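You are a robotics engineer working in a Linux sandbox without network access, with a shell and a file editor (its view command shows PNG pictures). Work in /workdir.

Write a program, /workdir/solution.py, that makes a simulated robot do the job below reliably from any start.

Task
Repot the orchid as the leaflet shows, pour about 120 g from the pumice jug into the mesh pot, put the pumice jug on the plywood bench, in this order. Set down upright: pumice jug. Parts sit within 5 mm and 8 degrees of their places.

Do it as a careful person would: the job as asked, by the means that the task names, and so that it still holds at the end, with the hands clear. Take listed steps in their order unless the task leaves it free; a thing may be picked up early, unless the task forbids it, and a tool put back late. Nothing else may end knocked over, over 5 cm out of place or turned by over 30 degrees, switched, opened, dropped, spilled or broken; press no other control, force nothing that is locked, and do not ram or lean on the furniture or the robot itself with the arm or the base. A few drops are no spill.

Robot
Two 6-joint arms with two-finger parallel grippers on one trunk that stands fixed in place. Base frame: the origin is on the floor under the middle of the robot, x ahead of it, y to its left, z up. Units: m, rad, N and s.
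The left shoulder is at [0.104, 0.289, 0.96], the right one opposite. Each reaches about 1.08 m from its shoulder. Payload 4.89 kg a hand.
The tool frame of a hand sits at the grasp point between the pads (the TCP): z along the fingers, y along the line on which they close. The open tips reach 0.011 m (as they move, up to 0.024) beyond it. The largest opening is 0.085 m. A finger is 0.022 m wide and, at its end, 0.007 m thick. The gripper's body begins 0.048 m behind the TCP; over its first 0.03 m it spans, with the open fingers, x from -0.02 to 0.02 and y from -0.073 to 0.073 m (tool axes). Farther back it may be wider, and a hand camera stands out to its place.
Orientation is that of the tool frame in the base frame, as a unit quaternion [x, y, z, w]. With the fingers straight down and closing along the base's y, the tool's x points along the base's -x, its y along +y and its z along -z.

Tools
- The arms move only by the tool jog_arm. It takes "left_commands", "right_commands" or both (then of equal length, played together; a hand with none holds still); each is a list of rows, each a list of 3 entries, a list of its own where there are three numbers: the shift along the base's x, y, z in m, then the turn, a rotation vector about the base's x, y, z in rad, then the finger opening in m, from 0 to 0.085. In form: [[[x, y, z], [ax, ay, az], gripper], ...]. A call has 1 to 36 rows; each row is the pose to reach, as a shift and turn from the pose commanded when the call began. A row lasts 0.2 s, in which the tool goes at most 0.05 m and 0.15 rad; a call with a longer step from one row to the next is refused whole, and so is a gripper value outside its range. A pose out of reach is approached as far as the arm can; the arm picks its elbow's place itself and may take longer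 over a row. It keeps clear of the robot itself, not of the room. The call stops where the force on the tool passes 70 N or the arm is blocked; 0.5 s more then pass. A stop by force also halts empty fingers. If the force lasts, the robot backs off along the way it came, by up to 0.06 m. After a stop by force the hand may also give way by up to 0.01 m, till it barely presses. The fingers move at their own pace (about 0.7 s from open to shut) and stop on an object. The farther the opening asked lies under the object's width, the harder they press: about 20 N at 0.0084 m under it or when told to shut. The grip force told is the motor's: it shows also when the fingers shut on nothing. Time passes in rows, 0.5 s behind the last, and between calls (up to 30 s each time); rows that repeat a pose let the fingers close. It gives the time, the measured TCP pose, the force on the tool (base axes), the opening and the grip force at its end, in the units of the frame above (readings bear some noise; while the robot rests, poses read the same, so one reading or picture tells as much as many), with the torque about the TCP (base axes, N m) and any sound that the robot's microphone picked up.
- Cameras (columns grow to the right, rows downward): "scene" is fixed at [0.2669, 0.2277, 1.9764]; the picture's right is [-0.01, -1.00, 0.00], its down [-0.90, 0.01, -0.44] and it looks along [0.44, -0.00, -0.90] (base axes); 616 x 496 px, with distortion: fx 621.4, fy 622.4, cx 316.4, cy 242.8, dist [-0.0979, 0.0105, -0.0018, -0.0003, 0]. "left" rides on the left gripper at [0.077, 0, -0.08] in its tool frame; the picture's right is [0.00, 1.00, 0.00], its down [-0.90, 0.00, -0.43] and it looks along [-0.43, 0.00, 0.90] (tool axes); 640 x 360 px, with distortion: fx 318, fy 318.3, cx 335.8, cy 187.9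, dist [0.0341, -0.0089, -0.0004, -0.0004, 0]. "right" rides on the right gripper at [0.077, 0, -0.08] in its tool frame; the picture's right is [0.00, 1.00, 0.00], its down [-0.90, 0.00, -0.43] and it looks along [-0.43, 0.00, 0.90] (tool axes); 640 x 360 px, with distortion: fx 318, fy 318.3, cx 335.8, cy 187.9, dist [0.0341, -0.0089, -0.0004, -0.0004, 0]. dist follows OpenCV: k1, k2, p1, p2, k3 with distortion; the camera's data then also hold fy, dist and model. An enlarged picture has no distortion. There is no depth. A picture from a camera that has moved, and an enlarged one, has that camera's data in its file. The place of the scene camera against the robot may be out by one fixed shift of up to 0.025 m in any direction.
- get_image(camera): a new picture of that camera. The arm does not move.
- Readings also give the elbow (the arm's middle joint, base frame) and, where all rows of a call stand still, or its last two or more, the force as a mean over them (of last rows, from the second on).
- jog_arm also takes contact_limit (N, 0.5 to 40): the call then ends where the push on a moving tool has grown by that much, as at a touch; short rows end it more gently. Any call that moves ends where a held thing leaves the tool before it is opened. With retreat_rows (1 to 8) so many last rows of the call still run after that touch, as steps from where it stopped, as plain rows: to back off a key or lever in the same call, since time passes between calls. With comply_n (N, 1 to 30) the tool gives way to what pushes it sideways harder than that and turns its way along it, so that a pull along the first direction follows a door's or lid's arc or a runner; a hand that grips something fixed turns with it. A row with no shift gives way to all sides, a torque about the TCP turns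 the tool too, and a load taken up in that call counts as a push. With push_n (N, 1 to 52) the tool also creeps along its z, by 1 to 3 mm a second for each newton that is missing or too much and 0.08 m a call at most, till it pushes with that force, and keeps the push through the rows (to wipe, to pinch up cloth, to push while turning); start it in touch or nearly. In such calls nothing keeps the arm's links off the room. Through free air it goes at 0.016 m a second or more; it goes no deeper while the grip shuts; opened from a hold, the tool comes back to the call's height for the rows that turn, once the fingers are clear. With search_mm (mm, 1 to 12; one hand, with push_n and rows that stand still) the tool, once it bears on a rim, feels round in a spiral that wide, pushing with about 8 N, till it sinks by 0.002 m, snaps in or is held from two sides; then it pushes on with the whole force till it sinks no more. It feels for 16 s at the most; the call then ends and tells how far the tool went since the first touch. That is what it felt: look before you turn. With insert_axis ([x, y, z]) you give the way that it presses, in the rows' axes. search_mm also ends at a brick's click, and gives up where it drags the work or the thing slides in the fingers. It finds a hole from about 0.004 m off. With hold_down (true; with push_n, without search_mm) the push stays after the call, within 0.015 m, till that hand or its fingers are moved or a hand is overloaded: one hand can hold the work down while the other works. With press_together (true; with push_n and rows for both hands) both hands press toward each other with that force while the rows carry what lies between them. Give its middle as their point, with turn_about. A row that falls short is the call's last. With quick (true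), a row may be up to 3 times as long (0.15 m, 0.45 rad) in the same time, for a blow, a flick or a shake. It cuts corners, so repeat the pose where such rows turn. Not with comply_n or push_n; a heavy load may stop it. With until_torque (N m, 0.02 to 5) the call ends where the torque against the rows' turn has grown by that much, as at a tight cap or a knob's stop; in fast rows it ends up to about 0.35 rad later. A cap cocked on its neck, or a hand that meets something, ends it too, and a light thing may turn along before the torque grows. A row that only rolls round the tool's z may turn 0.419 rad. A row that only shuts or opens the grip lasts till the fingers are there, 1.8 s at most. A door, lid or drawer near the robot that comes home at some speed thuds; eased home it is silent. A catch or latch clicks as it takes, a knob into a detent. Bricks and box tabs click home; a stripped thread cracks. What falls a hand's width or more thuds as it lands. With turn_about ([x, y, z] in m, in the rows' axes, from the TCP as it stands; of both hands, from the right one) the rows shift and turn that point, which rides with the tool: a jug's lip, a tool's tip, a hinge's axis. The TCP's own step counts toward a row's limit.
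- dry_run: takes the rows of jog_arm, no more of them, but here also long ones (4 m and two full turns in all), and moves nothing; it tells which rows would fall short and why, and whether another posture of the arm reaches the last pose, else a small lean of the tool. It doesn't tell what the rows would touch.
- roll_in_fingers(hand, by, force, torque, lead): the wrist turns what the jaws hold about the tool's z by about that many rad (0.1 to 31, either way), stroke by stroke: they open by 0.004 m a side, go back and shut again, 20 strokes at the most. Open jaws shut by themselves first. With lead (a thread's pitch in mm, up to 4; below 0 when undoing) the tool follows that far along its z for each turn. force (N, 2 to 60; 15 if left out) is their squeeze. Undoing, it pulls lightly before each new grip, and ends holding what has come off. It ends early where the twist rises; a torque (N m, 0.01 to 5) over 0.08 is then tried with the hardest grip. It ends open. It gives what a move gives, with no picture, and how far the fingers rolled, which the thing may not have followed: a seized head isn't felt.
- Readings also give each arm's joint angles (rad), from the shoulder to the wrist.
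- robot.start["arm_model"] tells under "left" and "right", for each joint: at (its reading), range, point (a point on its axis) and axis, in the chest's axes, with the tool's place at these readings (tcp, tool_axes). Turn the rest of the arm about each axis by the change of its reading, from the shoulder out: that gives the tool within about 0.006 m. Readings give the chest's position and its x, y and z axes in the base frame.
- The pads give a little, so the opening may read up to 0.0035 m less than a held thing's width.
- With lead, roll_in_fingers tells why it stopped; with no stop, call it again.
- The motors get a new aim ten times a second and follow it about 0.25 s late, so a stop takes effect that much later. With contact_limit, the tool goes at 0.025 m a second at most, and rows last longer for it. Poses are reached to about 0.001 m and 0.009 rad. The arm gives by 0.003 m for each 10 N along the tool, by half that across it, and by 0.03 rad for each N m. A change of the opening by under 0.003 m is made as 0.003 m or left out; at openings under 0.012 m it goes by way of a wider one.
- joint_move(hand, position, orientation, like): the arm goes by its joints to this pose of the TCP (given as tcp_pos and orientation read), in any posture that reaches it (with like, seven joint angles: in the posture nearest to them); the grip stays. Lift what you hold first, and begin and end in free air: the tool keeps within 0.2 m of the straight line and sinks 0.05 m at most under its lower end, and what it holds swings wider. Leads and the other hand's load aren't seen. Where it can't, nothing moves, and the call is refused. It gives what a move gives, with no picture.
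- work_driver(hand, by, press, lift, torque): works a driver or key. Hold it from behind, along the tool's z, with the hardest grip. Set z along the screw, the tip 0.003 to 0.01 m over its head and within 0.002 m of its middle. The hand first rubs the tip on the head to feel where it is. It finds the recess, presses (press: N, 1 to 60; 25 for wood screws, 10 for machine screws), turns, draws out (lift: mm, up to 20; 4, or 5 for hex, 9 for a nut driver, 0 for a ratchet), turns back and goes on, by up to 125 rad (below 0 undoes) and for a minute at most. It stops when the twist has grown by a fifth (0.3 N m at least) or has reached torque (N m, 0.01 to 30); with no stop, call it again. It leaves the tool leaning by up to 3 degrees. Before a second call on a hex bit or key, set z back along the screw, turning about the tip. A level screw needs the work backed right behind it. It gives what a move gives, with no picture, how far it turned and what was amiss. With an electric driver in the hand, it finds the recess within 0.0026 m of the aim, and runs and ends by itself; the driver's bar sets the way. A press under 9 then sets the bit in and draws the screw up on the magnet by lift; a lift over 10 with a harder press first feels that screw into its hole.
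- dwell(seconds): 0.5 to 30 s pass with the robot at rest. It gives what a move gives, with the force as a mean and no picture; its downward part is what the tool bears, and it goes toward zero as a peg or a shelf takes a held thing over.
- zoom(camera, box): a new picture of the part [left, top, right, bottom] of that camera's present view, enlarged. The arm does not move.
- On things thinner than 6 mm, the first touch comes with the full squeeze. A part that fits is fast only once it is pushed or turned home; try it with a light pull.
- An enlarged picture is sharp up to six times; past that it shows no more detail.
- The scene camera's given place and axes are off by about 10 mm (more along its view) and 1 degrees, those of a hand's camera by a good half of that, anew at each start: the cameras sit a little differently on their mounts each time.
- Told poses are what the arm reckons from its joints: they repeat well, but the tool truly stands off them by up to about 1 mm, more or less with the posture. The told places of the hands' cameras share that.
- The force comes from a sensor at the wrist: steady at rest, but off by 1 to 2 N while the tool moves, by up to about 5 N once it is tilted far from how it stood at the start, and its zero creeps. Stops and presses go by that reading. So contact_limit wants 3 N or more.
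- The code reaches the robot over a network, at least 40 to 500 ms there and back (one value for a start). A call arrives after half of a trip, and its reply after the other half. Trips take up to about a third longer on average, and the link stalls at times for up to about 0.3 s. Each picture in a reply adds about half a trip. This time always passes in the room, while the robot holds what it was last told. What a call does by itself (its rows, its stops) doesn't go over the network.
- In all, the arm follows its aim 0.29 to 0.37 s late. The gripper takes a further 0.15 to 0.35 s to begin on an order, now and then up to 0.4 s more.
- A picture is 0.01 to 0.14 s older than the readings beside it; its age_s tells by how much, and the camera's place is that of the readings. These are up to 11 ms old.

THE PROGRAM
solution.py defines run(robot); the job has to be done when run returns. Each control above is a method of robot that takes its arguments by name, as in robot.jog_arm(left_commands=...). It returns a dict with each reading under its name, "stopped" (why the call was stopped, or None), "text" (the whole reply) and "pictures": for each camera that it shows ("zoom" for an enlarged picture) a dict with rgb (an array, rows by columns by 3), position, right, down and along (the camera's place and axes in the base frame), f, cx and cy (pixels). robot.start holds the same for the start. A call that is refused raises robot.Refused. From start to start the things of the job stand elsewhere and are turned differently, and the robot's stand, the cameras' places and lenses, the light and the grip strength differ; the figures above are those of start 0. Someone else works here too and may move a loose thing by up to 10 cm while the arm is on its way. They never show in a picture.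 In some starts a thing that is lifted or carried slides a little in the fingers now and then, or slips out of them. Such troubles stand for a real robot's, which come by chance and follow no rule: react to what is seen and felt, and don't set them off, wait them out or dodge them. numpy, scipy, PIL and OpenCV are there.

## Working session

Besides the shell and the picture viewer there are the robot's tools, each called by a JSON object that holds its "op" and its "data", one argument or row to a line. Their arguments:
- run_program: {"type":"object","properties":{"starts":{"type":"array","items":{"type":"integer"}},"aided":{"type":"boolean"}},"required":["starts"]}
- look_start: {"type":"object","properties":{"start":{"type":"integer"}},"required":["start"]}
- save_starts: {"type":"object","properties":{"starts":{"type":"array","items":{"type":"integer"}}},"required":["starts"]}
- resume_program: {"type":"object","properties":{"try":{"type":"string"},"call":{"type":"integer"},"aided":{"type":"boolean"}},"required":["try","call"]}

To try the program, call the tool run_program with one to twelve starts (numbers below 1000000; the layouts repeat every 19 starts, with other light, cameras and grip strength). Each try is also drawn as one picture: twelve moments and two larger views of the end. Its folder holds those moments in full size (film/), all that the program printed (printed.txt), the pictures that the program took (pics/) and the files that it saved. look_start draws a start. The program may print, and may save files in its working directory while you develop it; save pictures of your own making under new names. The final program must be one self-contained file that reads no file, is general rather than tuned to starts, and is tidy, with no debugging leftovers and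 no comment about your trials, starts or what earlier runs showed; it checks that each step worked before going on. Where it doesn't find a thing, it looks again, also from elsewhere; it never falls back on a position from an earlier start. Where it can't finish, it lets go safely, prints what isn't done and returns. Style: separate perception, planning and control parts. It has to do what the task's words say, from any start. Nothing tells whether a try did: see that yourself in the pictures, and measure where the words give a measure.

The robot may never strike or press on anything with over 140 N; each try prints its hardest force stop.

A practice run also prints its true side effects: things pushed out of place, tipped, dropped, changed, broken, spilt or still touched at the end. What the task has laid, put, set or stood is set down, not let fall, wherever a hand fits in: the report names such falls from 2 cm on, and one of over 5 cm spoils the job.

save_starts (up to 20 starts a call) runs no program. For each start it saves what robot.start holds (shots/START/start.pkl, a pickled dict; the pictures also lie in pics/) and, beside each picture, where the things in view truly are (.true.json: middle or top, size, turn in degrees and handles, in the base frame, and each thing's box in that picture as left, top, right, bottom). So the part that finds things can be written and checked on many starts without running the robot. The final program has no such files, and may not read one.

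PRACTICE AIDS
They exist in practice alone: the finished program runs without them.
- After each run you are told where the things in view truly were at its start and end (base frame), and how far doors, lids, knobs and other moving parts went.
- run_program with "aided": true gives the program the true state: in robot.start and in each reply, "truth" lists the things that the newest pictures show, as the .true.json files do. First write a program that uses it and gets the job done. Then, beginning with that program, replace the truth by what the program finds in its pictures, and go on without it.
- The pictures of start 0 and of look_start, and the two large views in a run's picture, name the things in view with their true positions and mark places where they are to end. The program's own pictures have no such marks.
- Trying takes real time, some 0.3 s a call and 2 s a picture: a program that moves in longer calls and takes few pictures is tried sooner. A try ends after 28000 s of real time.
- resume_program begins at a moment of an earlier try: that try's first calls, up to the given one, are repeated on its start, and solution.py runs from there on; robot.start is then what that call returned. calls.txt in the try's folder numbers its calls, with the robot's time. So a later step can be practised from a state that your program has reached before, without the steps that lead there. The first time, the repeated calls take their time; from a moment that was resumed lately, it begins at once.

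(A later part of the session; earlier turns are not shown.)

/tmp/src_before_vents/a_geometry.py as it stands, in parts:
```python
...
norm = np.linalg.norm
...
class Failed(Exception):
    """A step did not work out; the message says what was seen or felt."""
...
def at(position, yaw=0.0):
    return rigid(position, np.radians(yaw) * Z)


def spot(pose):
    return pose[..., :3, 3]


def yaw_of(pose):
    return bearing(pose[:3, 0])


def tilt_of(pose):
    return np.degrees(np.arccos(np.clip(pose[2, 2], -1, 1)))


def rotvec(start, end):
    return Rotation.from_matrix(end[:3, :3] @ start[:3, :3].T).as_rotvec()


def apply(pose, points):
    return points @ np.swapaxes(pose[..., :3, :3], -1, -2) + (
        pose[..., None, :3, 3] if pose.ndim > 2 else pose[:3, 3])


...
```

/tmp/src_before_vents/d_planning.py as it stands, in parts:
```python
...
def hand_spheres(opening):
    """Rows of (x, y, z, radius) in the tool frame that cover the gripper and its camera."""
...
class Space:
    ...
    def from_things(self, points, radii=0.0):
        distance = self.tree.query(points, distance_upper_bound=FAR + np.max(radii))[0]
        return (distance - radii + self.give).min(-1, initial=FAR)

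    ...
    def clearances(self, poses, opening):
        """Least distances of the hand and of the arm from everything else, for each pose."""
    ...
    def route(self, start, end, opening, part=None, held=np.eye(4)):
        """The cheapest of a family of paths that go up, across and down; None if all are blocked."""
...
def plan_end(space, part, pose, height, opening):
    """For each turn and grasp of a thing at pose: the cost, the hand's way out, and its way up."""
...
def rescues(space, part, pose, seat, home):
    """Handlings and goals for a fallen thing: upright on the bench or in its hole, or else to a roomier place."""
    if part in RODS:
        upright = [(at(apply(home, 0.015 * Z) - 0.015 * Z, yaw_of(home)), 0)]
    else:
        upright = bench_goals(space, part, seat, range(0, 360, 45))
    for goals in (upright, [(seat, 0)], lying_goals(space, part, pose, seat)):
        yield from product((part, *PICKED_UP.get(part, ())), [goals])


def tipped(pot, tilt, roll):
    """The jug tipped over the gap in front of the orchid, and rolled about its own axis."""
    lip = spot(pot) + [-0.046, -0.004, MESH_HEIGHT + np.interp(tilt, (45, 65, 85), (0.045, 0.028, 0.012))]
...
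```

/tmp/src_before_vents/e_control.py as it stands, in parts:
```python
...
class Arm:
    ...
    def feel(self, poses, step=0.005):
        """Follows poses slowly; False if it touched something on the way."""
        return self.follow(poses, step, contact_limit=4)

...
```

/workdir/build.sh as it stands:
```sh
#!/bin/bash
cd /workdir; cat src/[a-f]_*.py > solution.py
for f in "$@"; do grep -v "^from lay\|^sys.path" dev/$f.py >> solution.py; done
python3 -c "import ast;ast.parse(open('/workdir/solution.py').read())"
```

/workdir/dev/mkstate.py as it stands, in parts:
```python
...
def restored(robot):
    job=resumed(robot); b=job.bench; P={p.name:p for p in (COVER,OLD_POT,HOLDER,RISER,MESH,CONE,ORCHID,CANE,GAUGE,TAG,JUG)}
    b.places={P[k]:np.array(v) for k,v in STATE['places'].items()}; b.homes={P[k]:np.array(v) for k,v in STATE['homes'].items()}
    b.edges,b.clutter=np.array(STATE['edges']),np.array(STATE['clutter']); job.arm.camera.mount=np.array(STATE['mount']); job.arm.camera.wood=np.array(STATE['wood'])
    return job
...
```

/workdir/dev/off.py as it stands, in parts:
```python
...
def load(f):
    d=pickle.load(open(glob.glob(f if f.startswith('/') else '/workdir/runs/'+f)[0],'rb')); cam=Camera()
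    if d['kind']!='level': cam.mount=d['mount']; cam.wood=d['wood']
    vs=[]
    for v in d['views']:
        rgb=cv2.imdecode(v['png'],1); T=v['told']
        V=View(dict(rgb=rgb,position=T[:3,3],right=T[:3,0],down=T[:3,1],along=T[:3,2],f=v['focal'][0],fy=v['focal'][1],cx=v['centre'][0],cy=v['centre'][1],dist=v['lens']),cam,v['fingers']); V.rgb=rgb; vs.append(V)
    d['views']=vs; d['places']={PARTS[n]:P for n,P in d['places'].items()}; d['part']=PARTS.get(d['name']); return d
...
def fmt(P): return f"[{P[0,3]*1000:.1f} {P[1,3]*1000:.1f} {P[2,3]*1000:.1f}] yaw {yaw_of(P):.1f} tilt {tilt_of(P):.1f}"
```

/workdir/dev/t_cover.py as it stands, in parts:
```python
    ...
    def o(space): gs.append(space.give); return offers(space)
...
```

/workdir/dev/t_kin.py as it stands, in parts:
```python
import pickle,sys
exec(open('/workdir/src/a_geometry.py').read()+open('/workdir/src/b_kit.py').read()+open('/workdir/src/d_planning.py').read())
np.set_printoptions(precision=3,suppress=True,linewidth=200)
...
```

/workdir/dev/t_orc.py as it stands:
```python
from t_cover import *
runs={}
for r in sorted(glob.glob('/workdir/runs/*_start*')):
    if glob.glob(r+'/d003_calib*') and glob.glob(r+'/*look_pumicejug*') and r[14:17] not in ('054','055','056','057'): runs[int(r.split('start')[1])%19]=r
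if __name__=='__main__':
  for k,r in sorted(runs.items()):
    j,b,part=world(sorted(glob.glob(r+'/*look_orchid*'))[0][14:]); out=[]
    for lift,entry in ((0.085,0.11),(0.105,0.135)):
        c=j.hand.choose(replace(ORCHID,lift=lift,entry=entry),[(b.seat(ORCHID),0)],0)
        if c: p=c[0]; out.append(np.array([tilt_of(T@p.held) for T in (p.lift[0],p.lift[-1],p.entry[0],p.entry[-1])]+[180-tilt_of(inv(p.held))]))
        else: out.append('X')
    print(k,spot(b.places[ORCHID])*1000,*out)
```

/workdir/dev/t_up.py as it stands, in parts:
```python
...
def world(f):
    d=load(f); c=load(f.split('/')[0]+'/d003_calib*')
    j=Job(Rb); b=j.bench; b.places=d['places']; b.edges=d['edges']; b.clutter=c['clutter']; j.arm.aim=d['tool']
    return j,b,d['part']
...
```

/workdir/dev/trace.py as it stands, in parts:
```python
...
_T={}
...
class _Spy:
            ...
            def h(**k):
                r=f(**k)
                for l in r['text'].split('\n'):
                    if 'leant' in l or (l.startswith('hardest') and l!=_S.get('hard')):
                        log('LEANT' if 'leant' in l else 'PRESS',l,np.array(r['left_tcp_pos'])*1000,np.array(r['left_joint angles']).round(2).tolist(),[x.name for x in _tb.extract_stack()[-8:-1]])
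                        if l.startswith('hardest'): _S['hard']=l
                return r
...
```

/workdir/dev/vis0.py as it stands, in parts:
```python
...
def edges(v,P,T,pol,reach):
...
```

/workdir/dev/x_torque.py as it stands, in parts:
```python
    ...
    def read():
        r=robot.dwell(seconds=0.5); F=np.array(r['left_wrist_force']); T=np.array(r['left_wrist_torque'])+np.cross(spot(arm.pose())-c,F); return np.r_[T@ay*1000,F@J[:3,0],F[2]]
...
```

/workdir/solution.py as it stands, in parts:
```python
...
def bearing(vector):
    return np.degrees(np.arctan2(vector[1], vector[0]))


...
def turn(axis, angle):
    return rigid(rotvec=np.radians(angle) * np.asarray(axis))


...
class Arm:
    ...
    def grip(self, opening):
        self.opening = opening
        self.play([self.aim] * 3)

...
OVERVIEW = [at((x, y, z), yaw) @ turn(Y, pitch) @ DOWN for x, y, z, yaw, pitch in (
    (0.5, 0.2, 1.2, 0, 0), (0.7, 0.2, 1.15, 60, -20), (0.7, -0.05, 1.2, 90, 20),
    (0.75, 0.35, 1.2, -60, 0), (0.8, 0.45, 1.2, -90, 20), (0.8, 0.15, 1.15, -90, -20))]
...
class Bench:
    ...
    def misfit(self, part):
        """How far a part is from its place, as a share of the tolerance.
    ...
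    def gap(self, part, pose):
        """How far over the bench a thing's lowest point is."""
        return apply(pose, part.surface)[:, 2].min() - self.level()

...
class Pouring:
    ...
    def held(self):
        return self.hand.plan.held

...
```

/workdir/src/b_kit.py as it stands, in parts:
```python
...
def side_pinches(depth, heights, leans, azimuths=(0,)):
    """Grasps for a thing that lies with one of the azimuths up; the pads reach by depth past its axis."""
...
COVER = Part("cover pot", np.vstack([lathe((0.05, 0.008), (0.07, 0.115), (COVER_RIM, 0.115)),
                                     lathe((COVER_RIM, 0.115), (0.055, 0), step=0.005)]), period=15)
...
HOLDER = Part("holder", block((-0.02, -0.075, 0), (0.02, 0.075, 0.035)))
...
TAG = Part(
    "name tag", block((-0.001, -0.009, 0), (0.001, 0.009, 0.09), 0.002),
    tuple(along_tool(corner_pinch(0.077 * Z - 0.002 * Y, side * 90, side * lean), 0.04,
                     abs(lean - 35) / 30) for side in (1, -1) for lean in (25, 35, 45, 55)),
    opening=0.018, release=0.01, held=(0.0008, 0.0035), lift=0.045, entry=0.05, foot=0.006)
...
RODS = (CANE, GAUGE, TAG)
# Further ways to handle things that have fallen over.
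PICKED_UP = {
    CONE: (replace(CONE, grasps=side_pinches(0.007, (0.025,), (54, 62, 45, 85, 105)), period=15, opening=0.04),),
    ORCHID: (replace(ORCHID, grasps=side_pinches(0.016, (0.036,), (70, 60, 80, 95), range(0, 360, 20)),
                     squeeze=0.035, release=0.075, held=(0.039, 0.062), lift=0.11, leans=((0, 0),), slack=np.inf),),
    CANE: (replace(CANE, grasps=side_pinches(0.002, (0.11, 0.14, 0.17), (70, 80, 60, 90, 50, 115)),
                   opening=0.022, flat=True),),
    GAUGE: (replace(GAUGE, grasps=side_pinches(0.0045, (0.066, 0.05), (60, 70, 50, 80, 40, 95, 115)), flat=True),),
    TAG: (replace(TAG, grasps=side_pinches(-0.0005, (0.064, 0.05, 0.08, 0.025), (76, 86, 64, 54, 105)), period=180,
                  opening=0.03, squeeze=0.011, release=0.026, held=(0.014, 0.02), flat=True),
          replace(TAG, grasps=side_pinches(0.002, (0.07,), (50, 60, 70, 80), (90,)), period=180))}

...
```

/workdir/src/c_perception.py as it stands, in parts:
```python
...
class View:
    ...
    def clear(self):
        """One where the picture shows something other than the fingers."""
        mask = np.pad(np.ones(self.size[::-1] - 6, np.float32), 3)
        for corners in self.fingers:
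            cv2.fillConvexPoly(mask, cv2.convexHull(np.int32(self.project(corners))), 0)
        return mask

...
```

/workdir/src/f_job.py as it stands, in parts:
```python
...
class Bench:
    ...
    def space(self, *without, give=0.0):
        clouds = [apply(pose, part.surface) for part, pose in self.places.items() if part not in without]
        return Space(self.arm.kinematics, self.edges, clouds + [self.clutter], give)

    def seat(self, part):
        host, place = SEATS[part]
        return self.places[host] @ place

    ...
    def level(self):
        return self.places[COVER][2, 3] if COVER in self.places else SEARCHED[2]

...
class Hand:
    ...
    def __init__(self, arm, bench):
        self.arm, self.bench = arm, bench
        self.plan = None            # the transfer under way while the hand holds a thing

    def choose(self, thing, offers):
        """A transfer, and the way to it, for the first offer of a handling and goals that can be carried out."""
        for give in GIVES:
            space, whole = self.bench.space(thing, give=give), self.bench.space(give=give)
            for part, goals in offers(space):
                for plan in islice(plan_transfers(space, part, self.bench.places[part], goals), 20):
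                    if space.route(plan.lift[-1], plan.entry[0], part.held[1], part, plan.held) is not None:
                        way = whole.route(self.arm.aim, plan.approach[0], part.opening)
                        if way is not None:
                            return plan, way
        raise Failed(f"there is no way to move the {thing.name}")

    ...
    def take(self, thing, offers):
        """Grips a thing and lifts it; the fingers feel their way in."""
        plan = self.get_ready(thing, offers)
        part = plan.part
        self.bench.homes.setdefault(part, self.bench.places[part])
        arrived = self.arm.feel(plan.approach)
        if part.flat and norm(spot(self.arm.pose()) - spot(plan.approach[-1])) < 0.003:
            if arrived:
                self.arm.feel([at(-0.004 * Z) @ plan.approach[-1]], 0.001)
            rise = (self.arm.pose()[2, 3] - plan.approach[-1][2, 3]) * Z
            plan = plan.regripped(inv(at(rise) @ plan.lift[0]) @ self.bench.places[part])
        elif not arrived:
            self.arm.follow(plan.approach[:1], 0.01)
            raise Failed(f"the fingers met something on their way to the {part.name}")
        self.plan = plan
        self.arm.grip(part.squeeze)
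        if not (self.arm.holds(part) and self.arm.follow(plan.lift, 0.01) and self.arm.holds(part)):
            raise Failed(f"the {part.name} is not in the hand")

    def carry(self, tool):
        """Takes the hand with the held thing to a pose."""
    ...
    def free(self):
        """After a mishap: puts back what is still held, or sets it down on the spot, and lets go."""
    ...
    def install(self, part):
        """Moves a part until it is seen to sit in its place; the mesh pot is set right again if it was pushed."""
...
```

```bash
cd /workdir/dev; ls ../runs/093_start2/d0[3-4]* | sed -n 1,12p | xargs -n1 basename | tr '\n' ' '; awk '$2>725 && $2<756' ../runs/093_start2/calls.txt | tr '\n' ';'; cat > t_tag1.py <<'E'
from t_up import *
f=[g for g in sorted(glob.glob('/workdir/runs/093_start2/d*look_nametag*')) if tilt_of(load(g)['places'][TAG])>60][0]
print(f); j,b,part=world(f[14:]); b.homes[TAG]=at((0.635,0.251,0.746),178.6)
plan,way=j.hand.choose(TAG,partial(j.hand.offers,TAG))
for P in plan.approach[[0,-1]]: print(fmt(P))
print(fmt(plan.goal)); sp=b.space(TAG); print(sp.clearances(plan.approach,0.03)*1000)
H=hand_spheres(0.03); P=plan.approach[-1]; pts=apply(P,H[:,:3]); 
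for p,pose in b.places.items():
    d=cKDTree(apply(pose,p.surface)).query(pts)[0]-H[:,3]; print(p.name,round(d.min()*1000,1),H[d.argmin()]*1000)
z=pts[:,2]-H[:,3]-b.level(); print(np.sort(z)[:8]*1000,H[np.argsort(z)[:8]]*1000,b.level(),b.edges)
E
python3 t_tag1.py
```

```text
d030_near_nametag.pkl d031_look_nametag.pkl d032_look_nametag.pkl d033_survey_all.pkl d034_look_nametag.pkl d035_scan_nametag.pkl d036_look_nametag.pkl d037_near_nametag.pkl d038_look_nametag.pkl d039_near_nametag.pkl d040_look_nametag.pkl d041_near_nametag.pkl 207 732.0 s jog_arm;208 732.2 s zoom;209 745.9 s jog_arm;210 747.0 s jog_arm;211 747.3 s zoom;212 750.2 s jog_arm;213 752.0 s jog_arm;/workdir/runs/093_start2/d036_look_nametag.pkl
[611.5 197.5 816.7] yaw 9.5 tilt 144.1
[611.4 197.8 766.7] yaw 9.5 tilt 144.1
[635.0 251.0 746.0] yaw -1.4 tilt 0.0
[[21.2 14.   8.3  5.5  2.7  2.   2. ]
 [30.  30.  30.  30.  30.  30.  30. ]]
cover pot 71.7 [ 83.   0. -92.  21.]
riser 99.3 [ 7.5 18.5 19.8  3.5]
mesh pot 74.4 [ 83.   0. -92.  21.]
orchid 118.6 [ 83.   0. -92.  21.]
old pot 155.0 [  7.  -40.5 -27.7   7. ]
pumice jug 196.2 [  7.   59.8 -71.2   7. ]
air cone 123.9 [ 7.5 18.5 19.8  3.5]
cane 180.1 [ 83.   0. -92.  21.]
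name tag 7.2 [ -7.5 -18.5  19.8   3.5]
gauge 128.0 [ 83.   0. -92.  21.]
holder 2.0 [  5.  -20.5  11.3   5.5]
[ 3.5  3.7  7.9  8.1  9.9 10.1 12.3 12.5] [[ -7.5  18.5  19.8   3.5]
 [ -7.5 -18.5  19.8   3.5]
 [  0.   18.5  19.8   3.5]
 [  0.  -18.5  19.8   3.5]
 [ -5.   20.5  11.3   5.5]
 [ -5.  -20.5  11.3   5.5]
 [  7.5  18.5  19.8   3.5]
 [  7.5 -18.5  19.8   3.5]] 0.7391250701131663 [0.5 0.5 0.7]
```

```bash
cd /workdir; python3 - <<'E'
def sub(f,a,b):
    s=open(f).read(); assert s.count(a)==1,(f,a,s.count(a)); open(f,'w').write(s.replace(a,b))
j='src/f_job.py'
sub(j,'''        self.plan = None            # the transfer under way while the hand holds a thing

    def choose(self, thing, offers):
        """A transfer, and the way to it, for the first offer of a handling and goals that can be carried out."""
''','''        self.plan = None            # the transfer under way while the hand holds a thing
        self.tried = []             # the grips that have been tried since the last one that held

    def choose(self, thing, offers):
        """A transfer, and the way to it, for the first offer of a handling and goals that can be carried out.

        A grip that has just failed is tried again only if there is no other."""
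''')
sub(j,'''goals), 20):
                    if space.route(''','''goals), 20):
                    if not give and any(alike(plan.approach[-1], tool) for tool in self.tried):
                        continue
                    if space.route(''')
sub(j,'''        arrived = self.arm.feel(plan.approach)
''','''        self.tried.append(plan.approach[-1])
        arrived = self.arm.feel(plan.approach)
''')
sub(j,'''            raise Failed(f"the {part.name} is not in the hand")
''','''            raise Failed(f"the {part.name} is not in the hand")
        self.tried.clear()
''')
sub('src/a_geometry.py','''def apply(pose, points):''','''def alike(first, second):
    return norm(spot(first) - spot(second)) < 0.005 and norm(rotvec(first, second)) < 0.06


def apply(pose, points):''')
E
sed -n 1,40p src/a_geometry.py; cat > dev/x_resc.py <<'E'

def run(robot):
    _T.update({t['name']:t for t in robot.start.get('truth') or []})
    job=restored(_Spy(robot)); b,h=job.bench,job.hand
    for k in range(5):
        try: h.install(TAG); print('ok',k); break
        except Failed as e: print(e); h.free()
E
python3 dev/mkstate.py '093_start2/d036*'; ./build.sh trace resume state x_resc
```

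```text
"""Repot an orchid and top it up with pumice.

The left arm does the work; the right one lends its camera. Poses are 4x4 matrices in the base
frame, lengths are metres and angles degrees. A thing's frame lies in the middle of its foot.
The file has five parts: geometry and the kit, perception, planning, control, and the job.
"""
from collections import Counter
from contextlib import suppress
from dataclasses import dataclass, replace
from functools import cached_property, lru_cache, partial
from itertools import islice, product

import cv2
import numpy as np
from scipy.ndimage import map_coordinates
from scipy.optimize import least_squares
from scipy.spatial import ConvexHull, cKDTree
from scipy.spatial.transform import Rotation

# ======================================================================================
# Geometry
# ======================================================================================

X, Y, Z = np.eye(3)
DOWN = np.diag([-1.0, 1.0, -1.0, 1.0])
norm = np.linalg.norm
inv = np.linalg.inv


class Failed(Exception):
    """A step did not work out; the message says what was seen or felt."""


def toward(yaw):
    return np.array([np.cos(np.radians(yaw)), np.sin(np.radians(yaw)), 0.0])


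def bearing(vector):
    return np.degrees(np.arctan2(vector[1], vector[0]))
```

{"op": "resume_program", "data": {
  "try": "093_start2",
  "call": 208,
  "aided": true
}}

```text
start 2: the program ran to its end; ended at 1073 s after 96 calls; force stops 0; side effects: none; picture: runs/094_start2/film.png
truly, at the start (base frame, m): pot riser middle [0.613, 0.027, 0.75], turned -88.0 degrees; mesh pot middle [0.849, -0.107, 0.793], turned -166.0 degrees; air cone middle [0.916, 0.288, 0.764], turned 63.0 degrees; potbound orchid middle [0.735, 0.388, 0.869], turned -103.0 degrees; green cane middle [0.638, 0.348, 0.846], turned -90.0 degrees; water level gauge middle [0.635, 0.301, 0.791], turned -90.0 degrees; yellow name tag middle [0.636, 0.251, 0.791], turned -90.0 degrees; pumice jug middle [0.636, -0.101, 0.803], turned 180.0 degrees; plywood bench top [0.86, -0.179, 0.74], turned -90.0 degrees; outgrown clear pot middle [0.734, 0.384, 0.776], turned -103.0 degrees; glazed cover pot middle [0.78, 0.161, 0.798], turned -90.0 degrees; green riser middle [0.65, -0.306, 0.807], turned -90.0 degrees; red riser middle [0.65, -0.254, 0.784], turned -90.0 degrees
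truly, at the end (base frame, m): mesh pot middle [0.78, 0.161, 0.821], turned -90.0 degrees; potbound orchid middle [0.78, 0.164, 0.902], turned -90.0 degrees; green cane middle [0.824, 0.161, 0.932], turned -97.0 degrees; water level gauge middle [0.759, 0.121, 0.877], turned -90.0 degrees; yellow name tag middle [0.605, 0.179, 0.741], turned -55.0 degrees; pumice jug middle [0.636, -0.101, 0.803], turned 180.0 degrees; plywood bench top [0.86, -0.179, 0.74], turned -90.0 degrees; glazed cover pot middle [0.78, 0.161, 0.798], turned -90.0 degrees; outgrown clear pot middle [0.734, 0.384, 0.776], turned -103.0 degrees; blue riser middle [0.65, -0.358, 0.799], turned -90.0 degrees; yellow riser middle [0.65, -0.41, 0.792], turned -90.0 degrees; green riser middle [0.65, -0.306, 0.807], turned -90.0 degrees; pressure gauge middle [0.65, -0.462, 0.771], turned -90.0 degrees; red riser middle [0.65, -0.254, 0.784], turned -90.0 degrees
the fingers met something on their way to the name tag
the fingers met something on their way to the name tag
the fingers met something on their way to the name tag
the arm did not get through (stopped in row 10 (left hand): the held thing left the tool; the commanded pose is now the measured one)
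the arm did not get through (stopped in row 11 (left hand): the held thing left the tool; the commanded pose is now the measured one)
```

```bash
cd /workdir/runs; grep -v "MISSED\|search" 094_start2/log.txt | cut -c1-210 | head -30
```

```text
  753 look name tag [695.1 212.3 740.3] yaw 95.0 tilt 90.1 su 0.91
  753     TRUE name tag mid err [-0.3  0.7 -0.7] tilt 90 at [-129.2   42.2    1.9]
  773 MISHAP the fingers met something on their way to the name tag | w 0.0305 [611.0 198.0 817.0] yaw 9.5 tilt 144.1 None
  802 look name tag [695.5 212.5 740.2] yaw 144.2 tilt 89.6 su 0.90
  802     TRUE name tag mid err [ 0.1  0.8 -0.5] tilt 90 at [-129.2   42.2    1.9]
  820 MISHAP the fingers met something on their way to the name tag | w 0.03 [616.4 199.3 817.9] yaw 9.4 tilt 154.6 None
  849 look name tag [695.1 212.4 740.2] yaw 106.3 tilt 90.0 su 0.89
  849     TRUE name tag mid err [-0.2  0.7 -0.8] tilt 90 at [-129.2   42.2    1.9]
  865 MISHAP the fingers met something on their way to the name tag | w 0.0295 [611.1 198.0 817.0] yaw -170.5 tilt 144.1 None
  885 look name tag [695.6 212.5 740.2] yaw -77.0 tilt 90.0 su 0.85
  885     TRUE name tag mid err [ 0.3  0.9 -0.8] tilt 90 at [-129.2   42.2    1.9]
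  907   took name tag w 0.018 F 27.4 tool [675.3 208.8 809.9] yaw -170.1 tilt 166.0
  922   lowered name tag feels 2 [-0.2 -0.1  0.4] tilt 90
  947 look name tag [644.1 71.4 740.2] yaw 81.2 tilt 89.7 su 0.96
  947     TRUE name tag mid err [ 0.4  0.4 -0.5] tilt 90 at [-175.2  -67.8    1.9]
  977   took name tag w 0.018 F 27.5 tool [588.6 104.4 810.5] yaw -31.2 tilt 154.1
  980 MISHAP the arm did not get through (stopped in row 10 (left hand): the held thing left the tool; the commanded pose is now the measured one) | w 0.0108 [598.0 153.5 848.8] yaw -64.4 tilt 147.9 stopped in 
 1013     TRUE name tag mid err [ 10.4 -27.6  -0.5] tilt 90 at [-185.2  -39.8    1.9]
 1035 look name tag [591.9 78.1 741.3] yaw -51.5 tilt 90.7 su 1.00
 1035     TRUE name tag mid err [-0.2  1.  -0.2] tilt 90 at [-185.2  -39.8    1.9]
 1065   took name tag w 0.018 F 30.6 tool [595.7 143.0 810.7] yaw -93.9 tilt 153.4
 1068 MISHAP the arm did not get through (stopped in row 11 (left hand): the held thing left the tool; the commanded pose is now the measured one) | w 0.0103 [613.6 186.1 864.5] yaw -121.3 tilt 153.6 stopped in
```

```bash
cd /workdir; python3 - <<'E'
def sub(f,a,b):
    s=open(f).read(); assert s.count(a)==1,(f,a,s.count(a)); open(f,'w').write(s.replace(a,b))
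k='src/b_kit.py'
sub(k,'''# Further ways to handle things that have fallen over.
''','''# Further ways to handle things that have fallen over.
TAG_BY_EDGES = replace(TAG, grasps=side_pinches(0.005, (0.072, 0.08), (40, 50, 30, 60, 75)), period=180,
                       opening=0.03, squeeze=0.011, release=0.026, held=(0.014, 0.02))
FLAT_TAG = replace(TAG_BY_EDGES, flat=True,
                   grasps=side_pinches(-0.0005, (0.06, 0.045, 0.075, 0.03, 0.015), (88, 80, 100, 72, 108, 62, 118)))
''')
sub(k,'''    TAG: (replace(TAG, grasps=side_pinches(-0.0005, (0.064, 0.05, 0.08, 0.025), (76, 86, 64, 54, 105)), period=180,
                  opening=0.03, squeeze=0.011, release=0.026, held=(0.014, 0.02), flat=True),
          replace(TAG, grasps=side_pinches(0.002, (0.07,), (50, 60, 70, 80), (90,)), period=180))}''',
'''    TAG: (TAG_BY_EDGES, replace(TAG, grasps=side_pinches(0.002, (0.07,), (50, 60, 70, 80), (90,)), period=180))}''')
p='src/d_planning.py'
sub(p,'''    """Handlings and goals for a fallen thing: upright on the bench or in its hole, or else to a roomier place."""
''','''    """Handlings and goals for a fallen thing: upright on the bench or in its hole, or else to a roomier place.

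    Where the tag lies flat, the fingers barely catch it; it is laid across its holder for a deeper grip."""
''')
sub(p,'''        yield from product((part, *PICKED_UP.get(part, ())), [goals])
''','''        yield from product((part, *PICKED_UP.get(part, ())), [goals])
    if part == TAG:
        across = at(0.032 * Z) @ turn(Y, 90) @ at(-0.04 * Z)
        yield FLAT_TAG, [(at(spot(home), 180 + swing) @ across, abs(swing) / 40) for swing in (0, 30, -30, 180)]
''')
E
./build.sh; awk 'length>120' solution.py; cd dev; sed -n '/^def step/,/^$/p' t_cover.py; cat > t_tag2.py <<'E'
from t_orc import *
rng=np.random.default_rng(int(sys.argv[1])); tot=Counter()
for k in [int(a) for a in sys.argv[2:]]:
    r=runs[k]; out=[]; t0=time.time()
    for n in range(6):
        j,b,part=world(sorted(glob.glob(r+'/*look_nametag*'))[0][14:]); b.homes[TAG]=b.places[TAG]; sp=b.space(TAG)
        while True:
            m=spot(b.places[COVER])+[-0.115,0.06,0.001]+np.r_[rng.normal(size=2)*0.045,0]
            P=at(m,rng.uniform(0,360))@turn(Y,90)@at(-0.045*Z)
            if sp.from_things(apply(P,TAG.surface))>0.003: break
        b.places[TAG]=P; o=''
        for n in range(5):
            try: plan,way=j.hand.choose(TAG,partial(j.hand.offers,TAG))
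            except Failed: o+='X'; break
            lean=round(np.degrees(np.arccos(-plan.held[2,2])))
            g=plan.goal; b.places[TAG]=g@turn(Z,180) if tilt_of(g)<10 and g[0,0]>0.9 else g
            if tilt_of(g)>60: b.places[TAG]=at(-0.002*Z)@g if b.gap(TAG,g)>0.02 else g
            o+=('s' if b.misfit(TAG)<0.5 else 'u' if tilt_of(g)<10 else 'h' if b.gap(TAG,g)>0.02 else 'l')+str(lean)
            j.arm.aim=OVERVIEW[0]
            if b.misfit(TAG)<0.5: break
        out.append(f"{((m-spot(b.places[COVER]))[:2]*1000).round().astype(int)}{o}"); tot[o[-1]=='X']+=1
    print(k,*out,round(time.time()-t0),flush=True)
print(tot)
E
(timeout 550 python3 t_tag2.py 0 7 4 2 > /tmp/a.txt 2>&1 &) ; timeout 550 python3 t_tag2.py 1 0 15 9; sleep 20; cat /tmp/a.txt
```

```text
def step(j,b,part):
    h=j.hand
    if part==CANE and b.fallen(part):
        P=b.places[part]; P=min(P,end_for_end(part,P),key=partial(taking_cost,b.space(part),*PICKED_UP[part])); b.places[part]=P@turn(Z,bearing(P[2]))
    return choose(j,part,partial(h.offers,part))
def choose(j,part,offers):
    gs=[]
    def o(space): gs.append(space.give); return offers(space)
    try: return j.hand.choose(part,o)[0],gs[-1]
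    except Failed: return None,None
if __name__=='__main__':
  runs=sorted(glob.glob('/workdir/runs/05[13]_start*'))
  for name in sys.argv[2:]:
    part=PARTS[name]; res=Counter(); t0=time.time(); bad=[]
    for k in range(int(sys.argv[1])):
        r=runs[k%len(runs)]; fs=sorted(glob.glob(r+'/*look_'+name.replace(' ','')+'*'))
        if not fs: continue
        j,b,_=world(fs[0].replace('/workdir/runs/','')); b.homes[part]=b.places[part]; b.places[part]=P=sample(b,part); j.arm.aim=OVERVIEW[0]; out=[]
        for n in range(3):
            plan,give=step(j,b,part)
            if plan is None: out.append('X'); bad.append((fs[0],P)); break
            b.places[part]=plan.goal
            out.append(('lie' if b.fallen(part) else 'seat' if b.misfit(part)<0.9 else 'up')+('*' if give else ''))
            if not b.fallen(part): break
        res[' '.join(out)]+=1
    print(name,dict(res),round(time.time()-t0),'s',flush=True); pickle.dump(bad,open(f'/tmp/bad_{name[:3]}.pkl','wb'))
0 [-102   61]h72h62h62h62h62 [-237  -25]h62h62h62h62h62 [-101   23]h100h62h62h62h62 [-159   10]h72h62h62h62h62 [-128   24]h62h62h62h62h62 [-80  69]h72h62h62h62h62 53
15 [-216   54]h62u30s35 [-60  77]h80u30s35 [-183  139]h62u30s35 [-85 129]h100u30s35 [-226   88]h62u30s35 [-160    4]h62u30s35 26
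9 [-153   37]h62h62h62h62h62 [-91  42]h108u40s35 [-123   22]h100h62h62h62h62 [-163   19]h62h62h62h62h62 [-211   60]h62h62h62h62h62 [-106   33]h62h62h62h62h62 60
Counter({False: 18})
7 [-109   54]h108u40s35 [-56 103]h62h62h62h62h62 [-172   32]h100h62h62h62h62 [-220   50]h62h62h62h62h62 [-148   36]h62h62h62h62h62 [-74  64]h118u40s35 65
4 [-91  70]h72u40s35 [-54  95]h62u40s35 [-34 119]h100u40s35 [-135    7]h100u40s35 [-44 119]h62u40s35 [-214   62]h100u40s35 23
2 [-132   11]h62h100h100h100h100 [-87  86]h100h100h100h100h100 [-141    0]h62h100h100h100h100 [-92 105]h72h100h100h100h100 [-98  34]h118u30s35 [-77 112]h100h100h100h100h100 56
Counter({False: 18})
```

```bash
cd /workdir/dev; cat > t_tag3.py <<'E'
from t_orc import *
np.set_printoptions(precision=2)
for k in (0,7,2,4):
    r=runs[k]; j,b,part=world(sorted(glob.glob(r+'/*look_nametag*'))[0][14:]); home=b.homes[TAG]=b.places[TAG]; sp=b.space(TAG)
    print(k,fmt(home),fmt(b.places[HOLDER]),b.edges[2]*1000,b.level()*1000)
    for sw in (0,30,-30,180):
        P=at(spot(home),180+sw)@at(0.030*Z)@turn(Y,90)@at(-0.04*Z)
        print(' pick',sw,np.min(plan_end(sp,TAG_BY_EDGES,P,0.045,0.03)[0],0)[:10], 'flat put',np.min(plan_end(sp,FLAT_TAG,at(0.002*Z)@P,0.05,0.026)[0],0)[:14:2])
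    print(' up',np.min(plan_end(sp,TAG_BY_EDGES,at(spot(home),yaw_of(home)),0.05,0.026)[0],0)[:10])
    print(' seat',np.min(plan_end(sp,TAG_BY_EDGES,b.seat(TAG),0.05,0.026)[0],0)[:10])
E
python3 t_tag3.py
```

```text
0 [734.0 351.3 744.7] yaw 179.6 tilt 1.2 [734.1 403.7 739.5] yaw 179.7 tilt 0.0 739.3604780156129 739.3604780156129
 pick 0 [2.68  inf 4.03  inf 1.64  inf 5.69  inf  inf  inf] flat put [5.08 4.74 4.69 4.45 4.4  4.13  inf]
 pick 30 [4.27 4.27 4.91 4.91 3.83 3.83  inf  inf  inf  inf] flat put [5.05 4.69 4.69 4.37 4.42 4.1  4.18]
 pick -30 [inf inf inf inf inf inf inf inf inf inf] flat put [5.06 4.69 4.69 4.36 4.42 4.11  inf]
 pick 180 [inf inf inf inf inf inf inf inf inf inf] flat put [inf inf inf inf inf inf inf]
 up [inf  0. inf  0. inf  0. inf  0. inf inf]
 seat [inf inf inf inf inf inf inf inf inf inf]
7 [534.5 250.8 745.2] yaw 178.4 tilt 1.1 [533.6 300.7 739.7] yaw 179.9 tilt 0.0 739.8925149923908 739.8925149923908
 pick 0 [4.18  inf 4.3   inf  inf  inf 5.97  inf  inf  inf] flat put [4.74 4.45 4.5  4.22 4.22 3.97  inf]
 pick 30 [inf inf inf inf inf inf inf inf inf inf] flat put [4.79 4.43 4.46 4.13 4.19 3.87 3.97]
 pick -30 [inf inf inf inf inf inf inf inf inf inf] flat put [4.83 4.46 4.44 4.18 4.16 3.9   inf]
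 pick 180 [inf inf inf inf inf inf inf inf inf inf] flat put [inf inf inf inf inf inf inf]
 up [ inf 2.73  inf  inf  inf 0.    inf  inf  inf  inf]
 seat [inf inf inf inf inf inf inf inf inf inf]
2 [634.2 251.4 744.2] yaw 179.0 tilt 1.1 [632.3 303.3 738.0] yaw -179.8 tilt 0.0 738.1795016788702 738.1795016788702
 pick 0 [2.93  inf 4.22  inf 1.91  inf 5.8   inf  inf  inf] flat put [4.26 3.88 3.94 3.66 3.69 3.47  inf]
 pick 30 [4.72 4.72 5.1  5.1  4.37 4.37  inf  inf  inf  inf] flat put [4.26 3.95 3.91 3.68 3.66 3.44 3.44]
 pick -30 [inf inf inf inf inf inf inf inf inf inf] flat put [4.22 3.91 3.94 3.66 3.68 3.42  inf]
 pick 180 [inf inf inf inf inf inf inf inf inf inf] flat put [inf inf inf inf inf inf inf]
 up [inf  0. inf  0. inf  0. inf  0. inf inf]
 seat [inf inf inf inf inf inf inf inf inf inf]
4 [584.0 351.4 745.2] yaw 178.6 tilt 1.0 [583.2 401.2 740.1] yaw -179.7 tilt 0.0 739.7343386756361 739.7343386756361
 pick 0 [2.95 4.65 4.34 5.84 5.95  inf 6.04 7.54  inf  inf] flat put [5.18 4.86 4.86 4.59 4.56 4.3   inf]
 pick 30 [inf inf inf inf inf inf inf inf inf inf] flat put [5.16 4.79 4.85 4.47 4.57 4.22 4.33]
 pick -30 [inf inf inf inf inf inf inf inf inf inf] flat put [5.21 4.83 4.8  4.55 4.52 4.25  inf]
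 pick 180 [inf inf inf inf inf inf inf inf inf inf] flat put [ inf  inf  inf  inf 6.47  inf 6.17]
 up [1.08 0.    inf  inf 1.03 0.    inf  inf  inf  inf]
 seat [inf inf inf inf inf inf inf inf inf inf]
```

```bash
cd /workdir/dev; cat > t_tag3.py <<'E'
from t_orc import *
np.set_printoptions(precision=1)
seen=set()
for k in sorted(runs):
    r=runs[k]; j,b,part=world(sorted(glob.glob(r+'/*look_nametag*'))[0][14:]); home=b.homes[TAG]=b.places[TAG]; sp=b.space(TAG)
    key=tuple((spot(home)[:2]*1000/50).round())
    if key in seen: continue
    seen.add(key)
    up=np.min(plan_end(sp,TAG_BY_EDGES,at(spot(home),yaw_of(home)),0.05,0.026)[0],0); out=[]
    for sw in (-15,0,15,30,45,60,75,90):
        P=at(spot(home),180+sw)@at(0.030*Z)@turn(Y,90)@at(-0.035*Z)
        out.append(np.min(np.min(plan_end(sp,TAG_BY_EDGES,P,0.045,0.03)[0],0)+up))
    print(k,(spot(home)[:2]*1000).round(),np.array(out))
E
python3 t_tag3.py
```

```text
0 [734. 351.] [0.  inf 1.5 0.1 0.  0.1 1.4 3.6]
1 [634. 351.] [0.1 1.4 1.6 0.8 0.1 0.6 2.1 3.8]
2 [634. 251.] [0.7 inf 0.  0.2 0.  0.6 2.8 3.6]
3 [585. 251.] [0.4 inf 0.  0.3 0.1 0.6 3.  3.9]
4 [584. 351.] [inf 1.9 1.  0.5 0.1 0.3 3.9 9.9]
6 [735. 252.] [0.9 inf 0.1 0.7 0.2 0.7 3.8 4.3]
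7 [535. 251.] [inf inf 7.3 2.6 0.1 6.6 inf inf]
8 [534. 301.] [inf inf inf 2.9 0.1 4.6 inf inf]
10 [637. 300.] [0.1 inf 0.4 0.5 0.1 0.6 3.2 4.4]
14 [685. 301.] [0.1 inf 0.3 0.2 0.  0.2 2.1 4.3]
15 [685. 349.] [0.  1.9 1.3 0.1 0.  0.1 1.2 3.8]
```

```bash
cd /workdir; python3 - <<'E'
def sub(f,a,b):
    s=open(f).read(); assert s.count(a)==1,(f,a,s.count(a)); open(f,'w').write(s.replace(a,b))
k='src/b_kit.py'
sub(k,'''FLAT_TAG = replace(TAG_BY_EDGES, flat=True,
                   grasps=side_pinches(-0.0005, (0.06, 0.045, 0.075, 0.03, 0.015), (88, 80, 100, 72, 108, 62, 118)))
''','''FLAT_TAG = [replace(TAG_BY_EDGES, grasps=side_pinches(-0.002, (0.05, 0.065, 0.035, 0.08, 0.02), leans), flat=True)
            for leans in ((87, 93), (78, 102), (68, 112), (58, 122))]
''')
p='src/d_planning.py'
sub(p,'''        across = at(0.032 * Z) @ turn(Y, 90) @ at(-0.04 * Z)
        yield FLAT_TAG, [(at(spot(home), 180 + swing) @ across, abs(swing) / 40) for swing in (0, 30, -30, 180)]
''','''        across = at(spot(home) + 0.032 * Z, bearing(-home[:3, 0] * np.sign(home[0, 0])) + 45) @ turn(Y, 90)
        yield from product(FLAT_TAG, [[(across @ at(-0.035 * Z), 0)]])
''')
sub(p,"bearing(-home[:3, 0] * np.sign(home[0, 0])) + 45","yaw_of(home) + 45")
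sub('src/f_job.py',"self.arm.feel([at(-0.004 * Z) @ plan.approach[-1]], 0.001)","self.arm.feel([at(-0.006 * Z) @ plan.approach[-1]], 0.001)")
E
./build.sh; awk 'length>120' solution.py; cd dev; (timeout 550 python3 t_tag2.py 0 7 4 2 > /tmp/a.txt 2>&1 &) ; timeout 550 python3 t_tag2.py 1 0 15 9; sleep 10; cat /tmp/a.txt
```

```text
0 [-102   61]h78u40s35 [-237  -25]h87u40s35 [-101   23]h93u40s35 [-159   10]h87u40s35 [-128   24]h87u40s35 [-80  69]h78u40s35 12
15 [-216   54]h87u40s35 [-60  77]h78u40s35 [-183  139]h87u40s35 [-85 129]h87u40s35 [-226   88]h87u40s35 [-160    4]h87u40s35 15
9 [-153   37]h87u40s35 [-91  42]h102u40s35 [-123   22]h93u40s35 [-163   19]h87u40s35 [-211   60]h87u40s35 [-106   33]h78u40s35 148
Counter({False: 18})
7 [-109   54]h102u40s35 [-56 103]h78u40s35 [-172   32]h87u40s35 [-220   50]h87u40s35 [-148   36]h87u40s35 [-74  64]h93u40s35 161
4 [-91  70]h78u40s35 [-54  95]h87u40s35 [-34 119]h93u40s35 [-135    7]h87u40s35 [-44 119]h87u40s35 [-214   62]h87u40s35 20
```

```bash
cd /workdir; cat /tmp/a.txt | tail -2; ./build.sh trace x_tag
```

```text
7 [-109   54]h102u40s35 [-56 103]h78u40s35 [-172   32]h87u40s35 [-220   50]h87u40s35 [-148   36]h87u40s35 [-74  64]h93u40s35 161
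4 [-91  70]h78u40s35 [-54  95]h87u40s35 [-34 119]h93u40s35 [-135    7]h87u40s35 [-44 119]h87u40s35 [-214   62]h87u40s35 20
```

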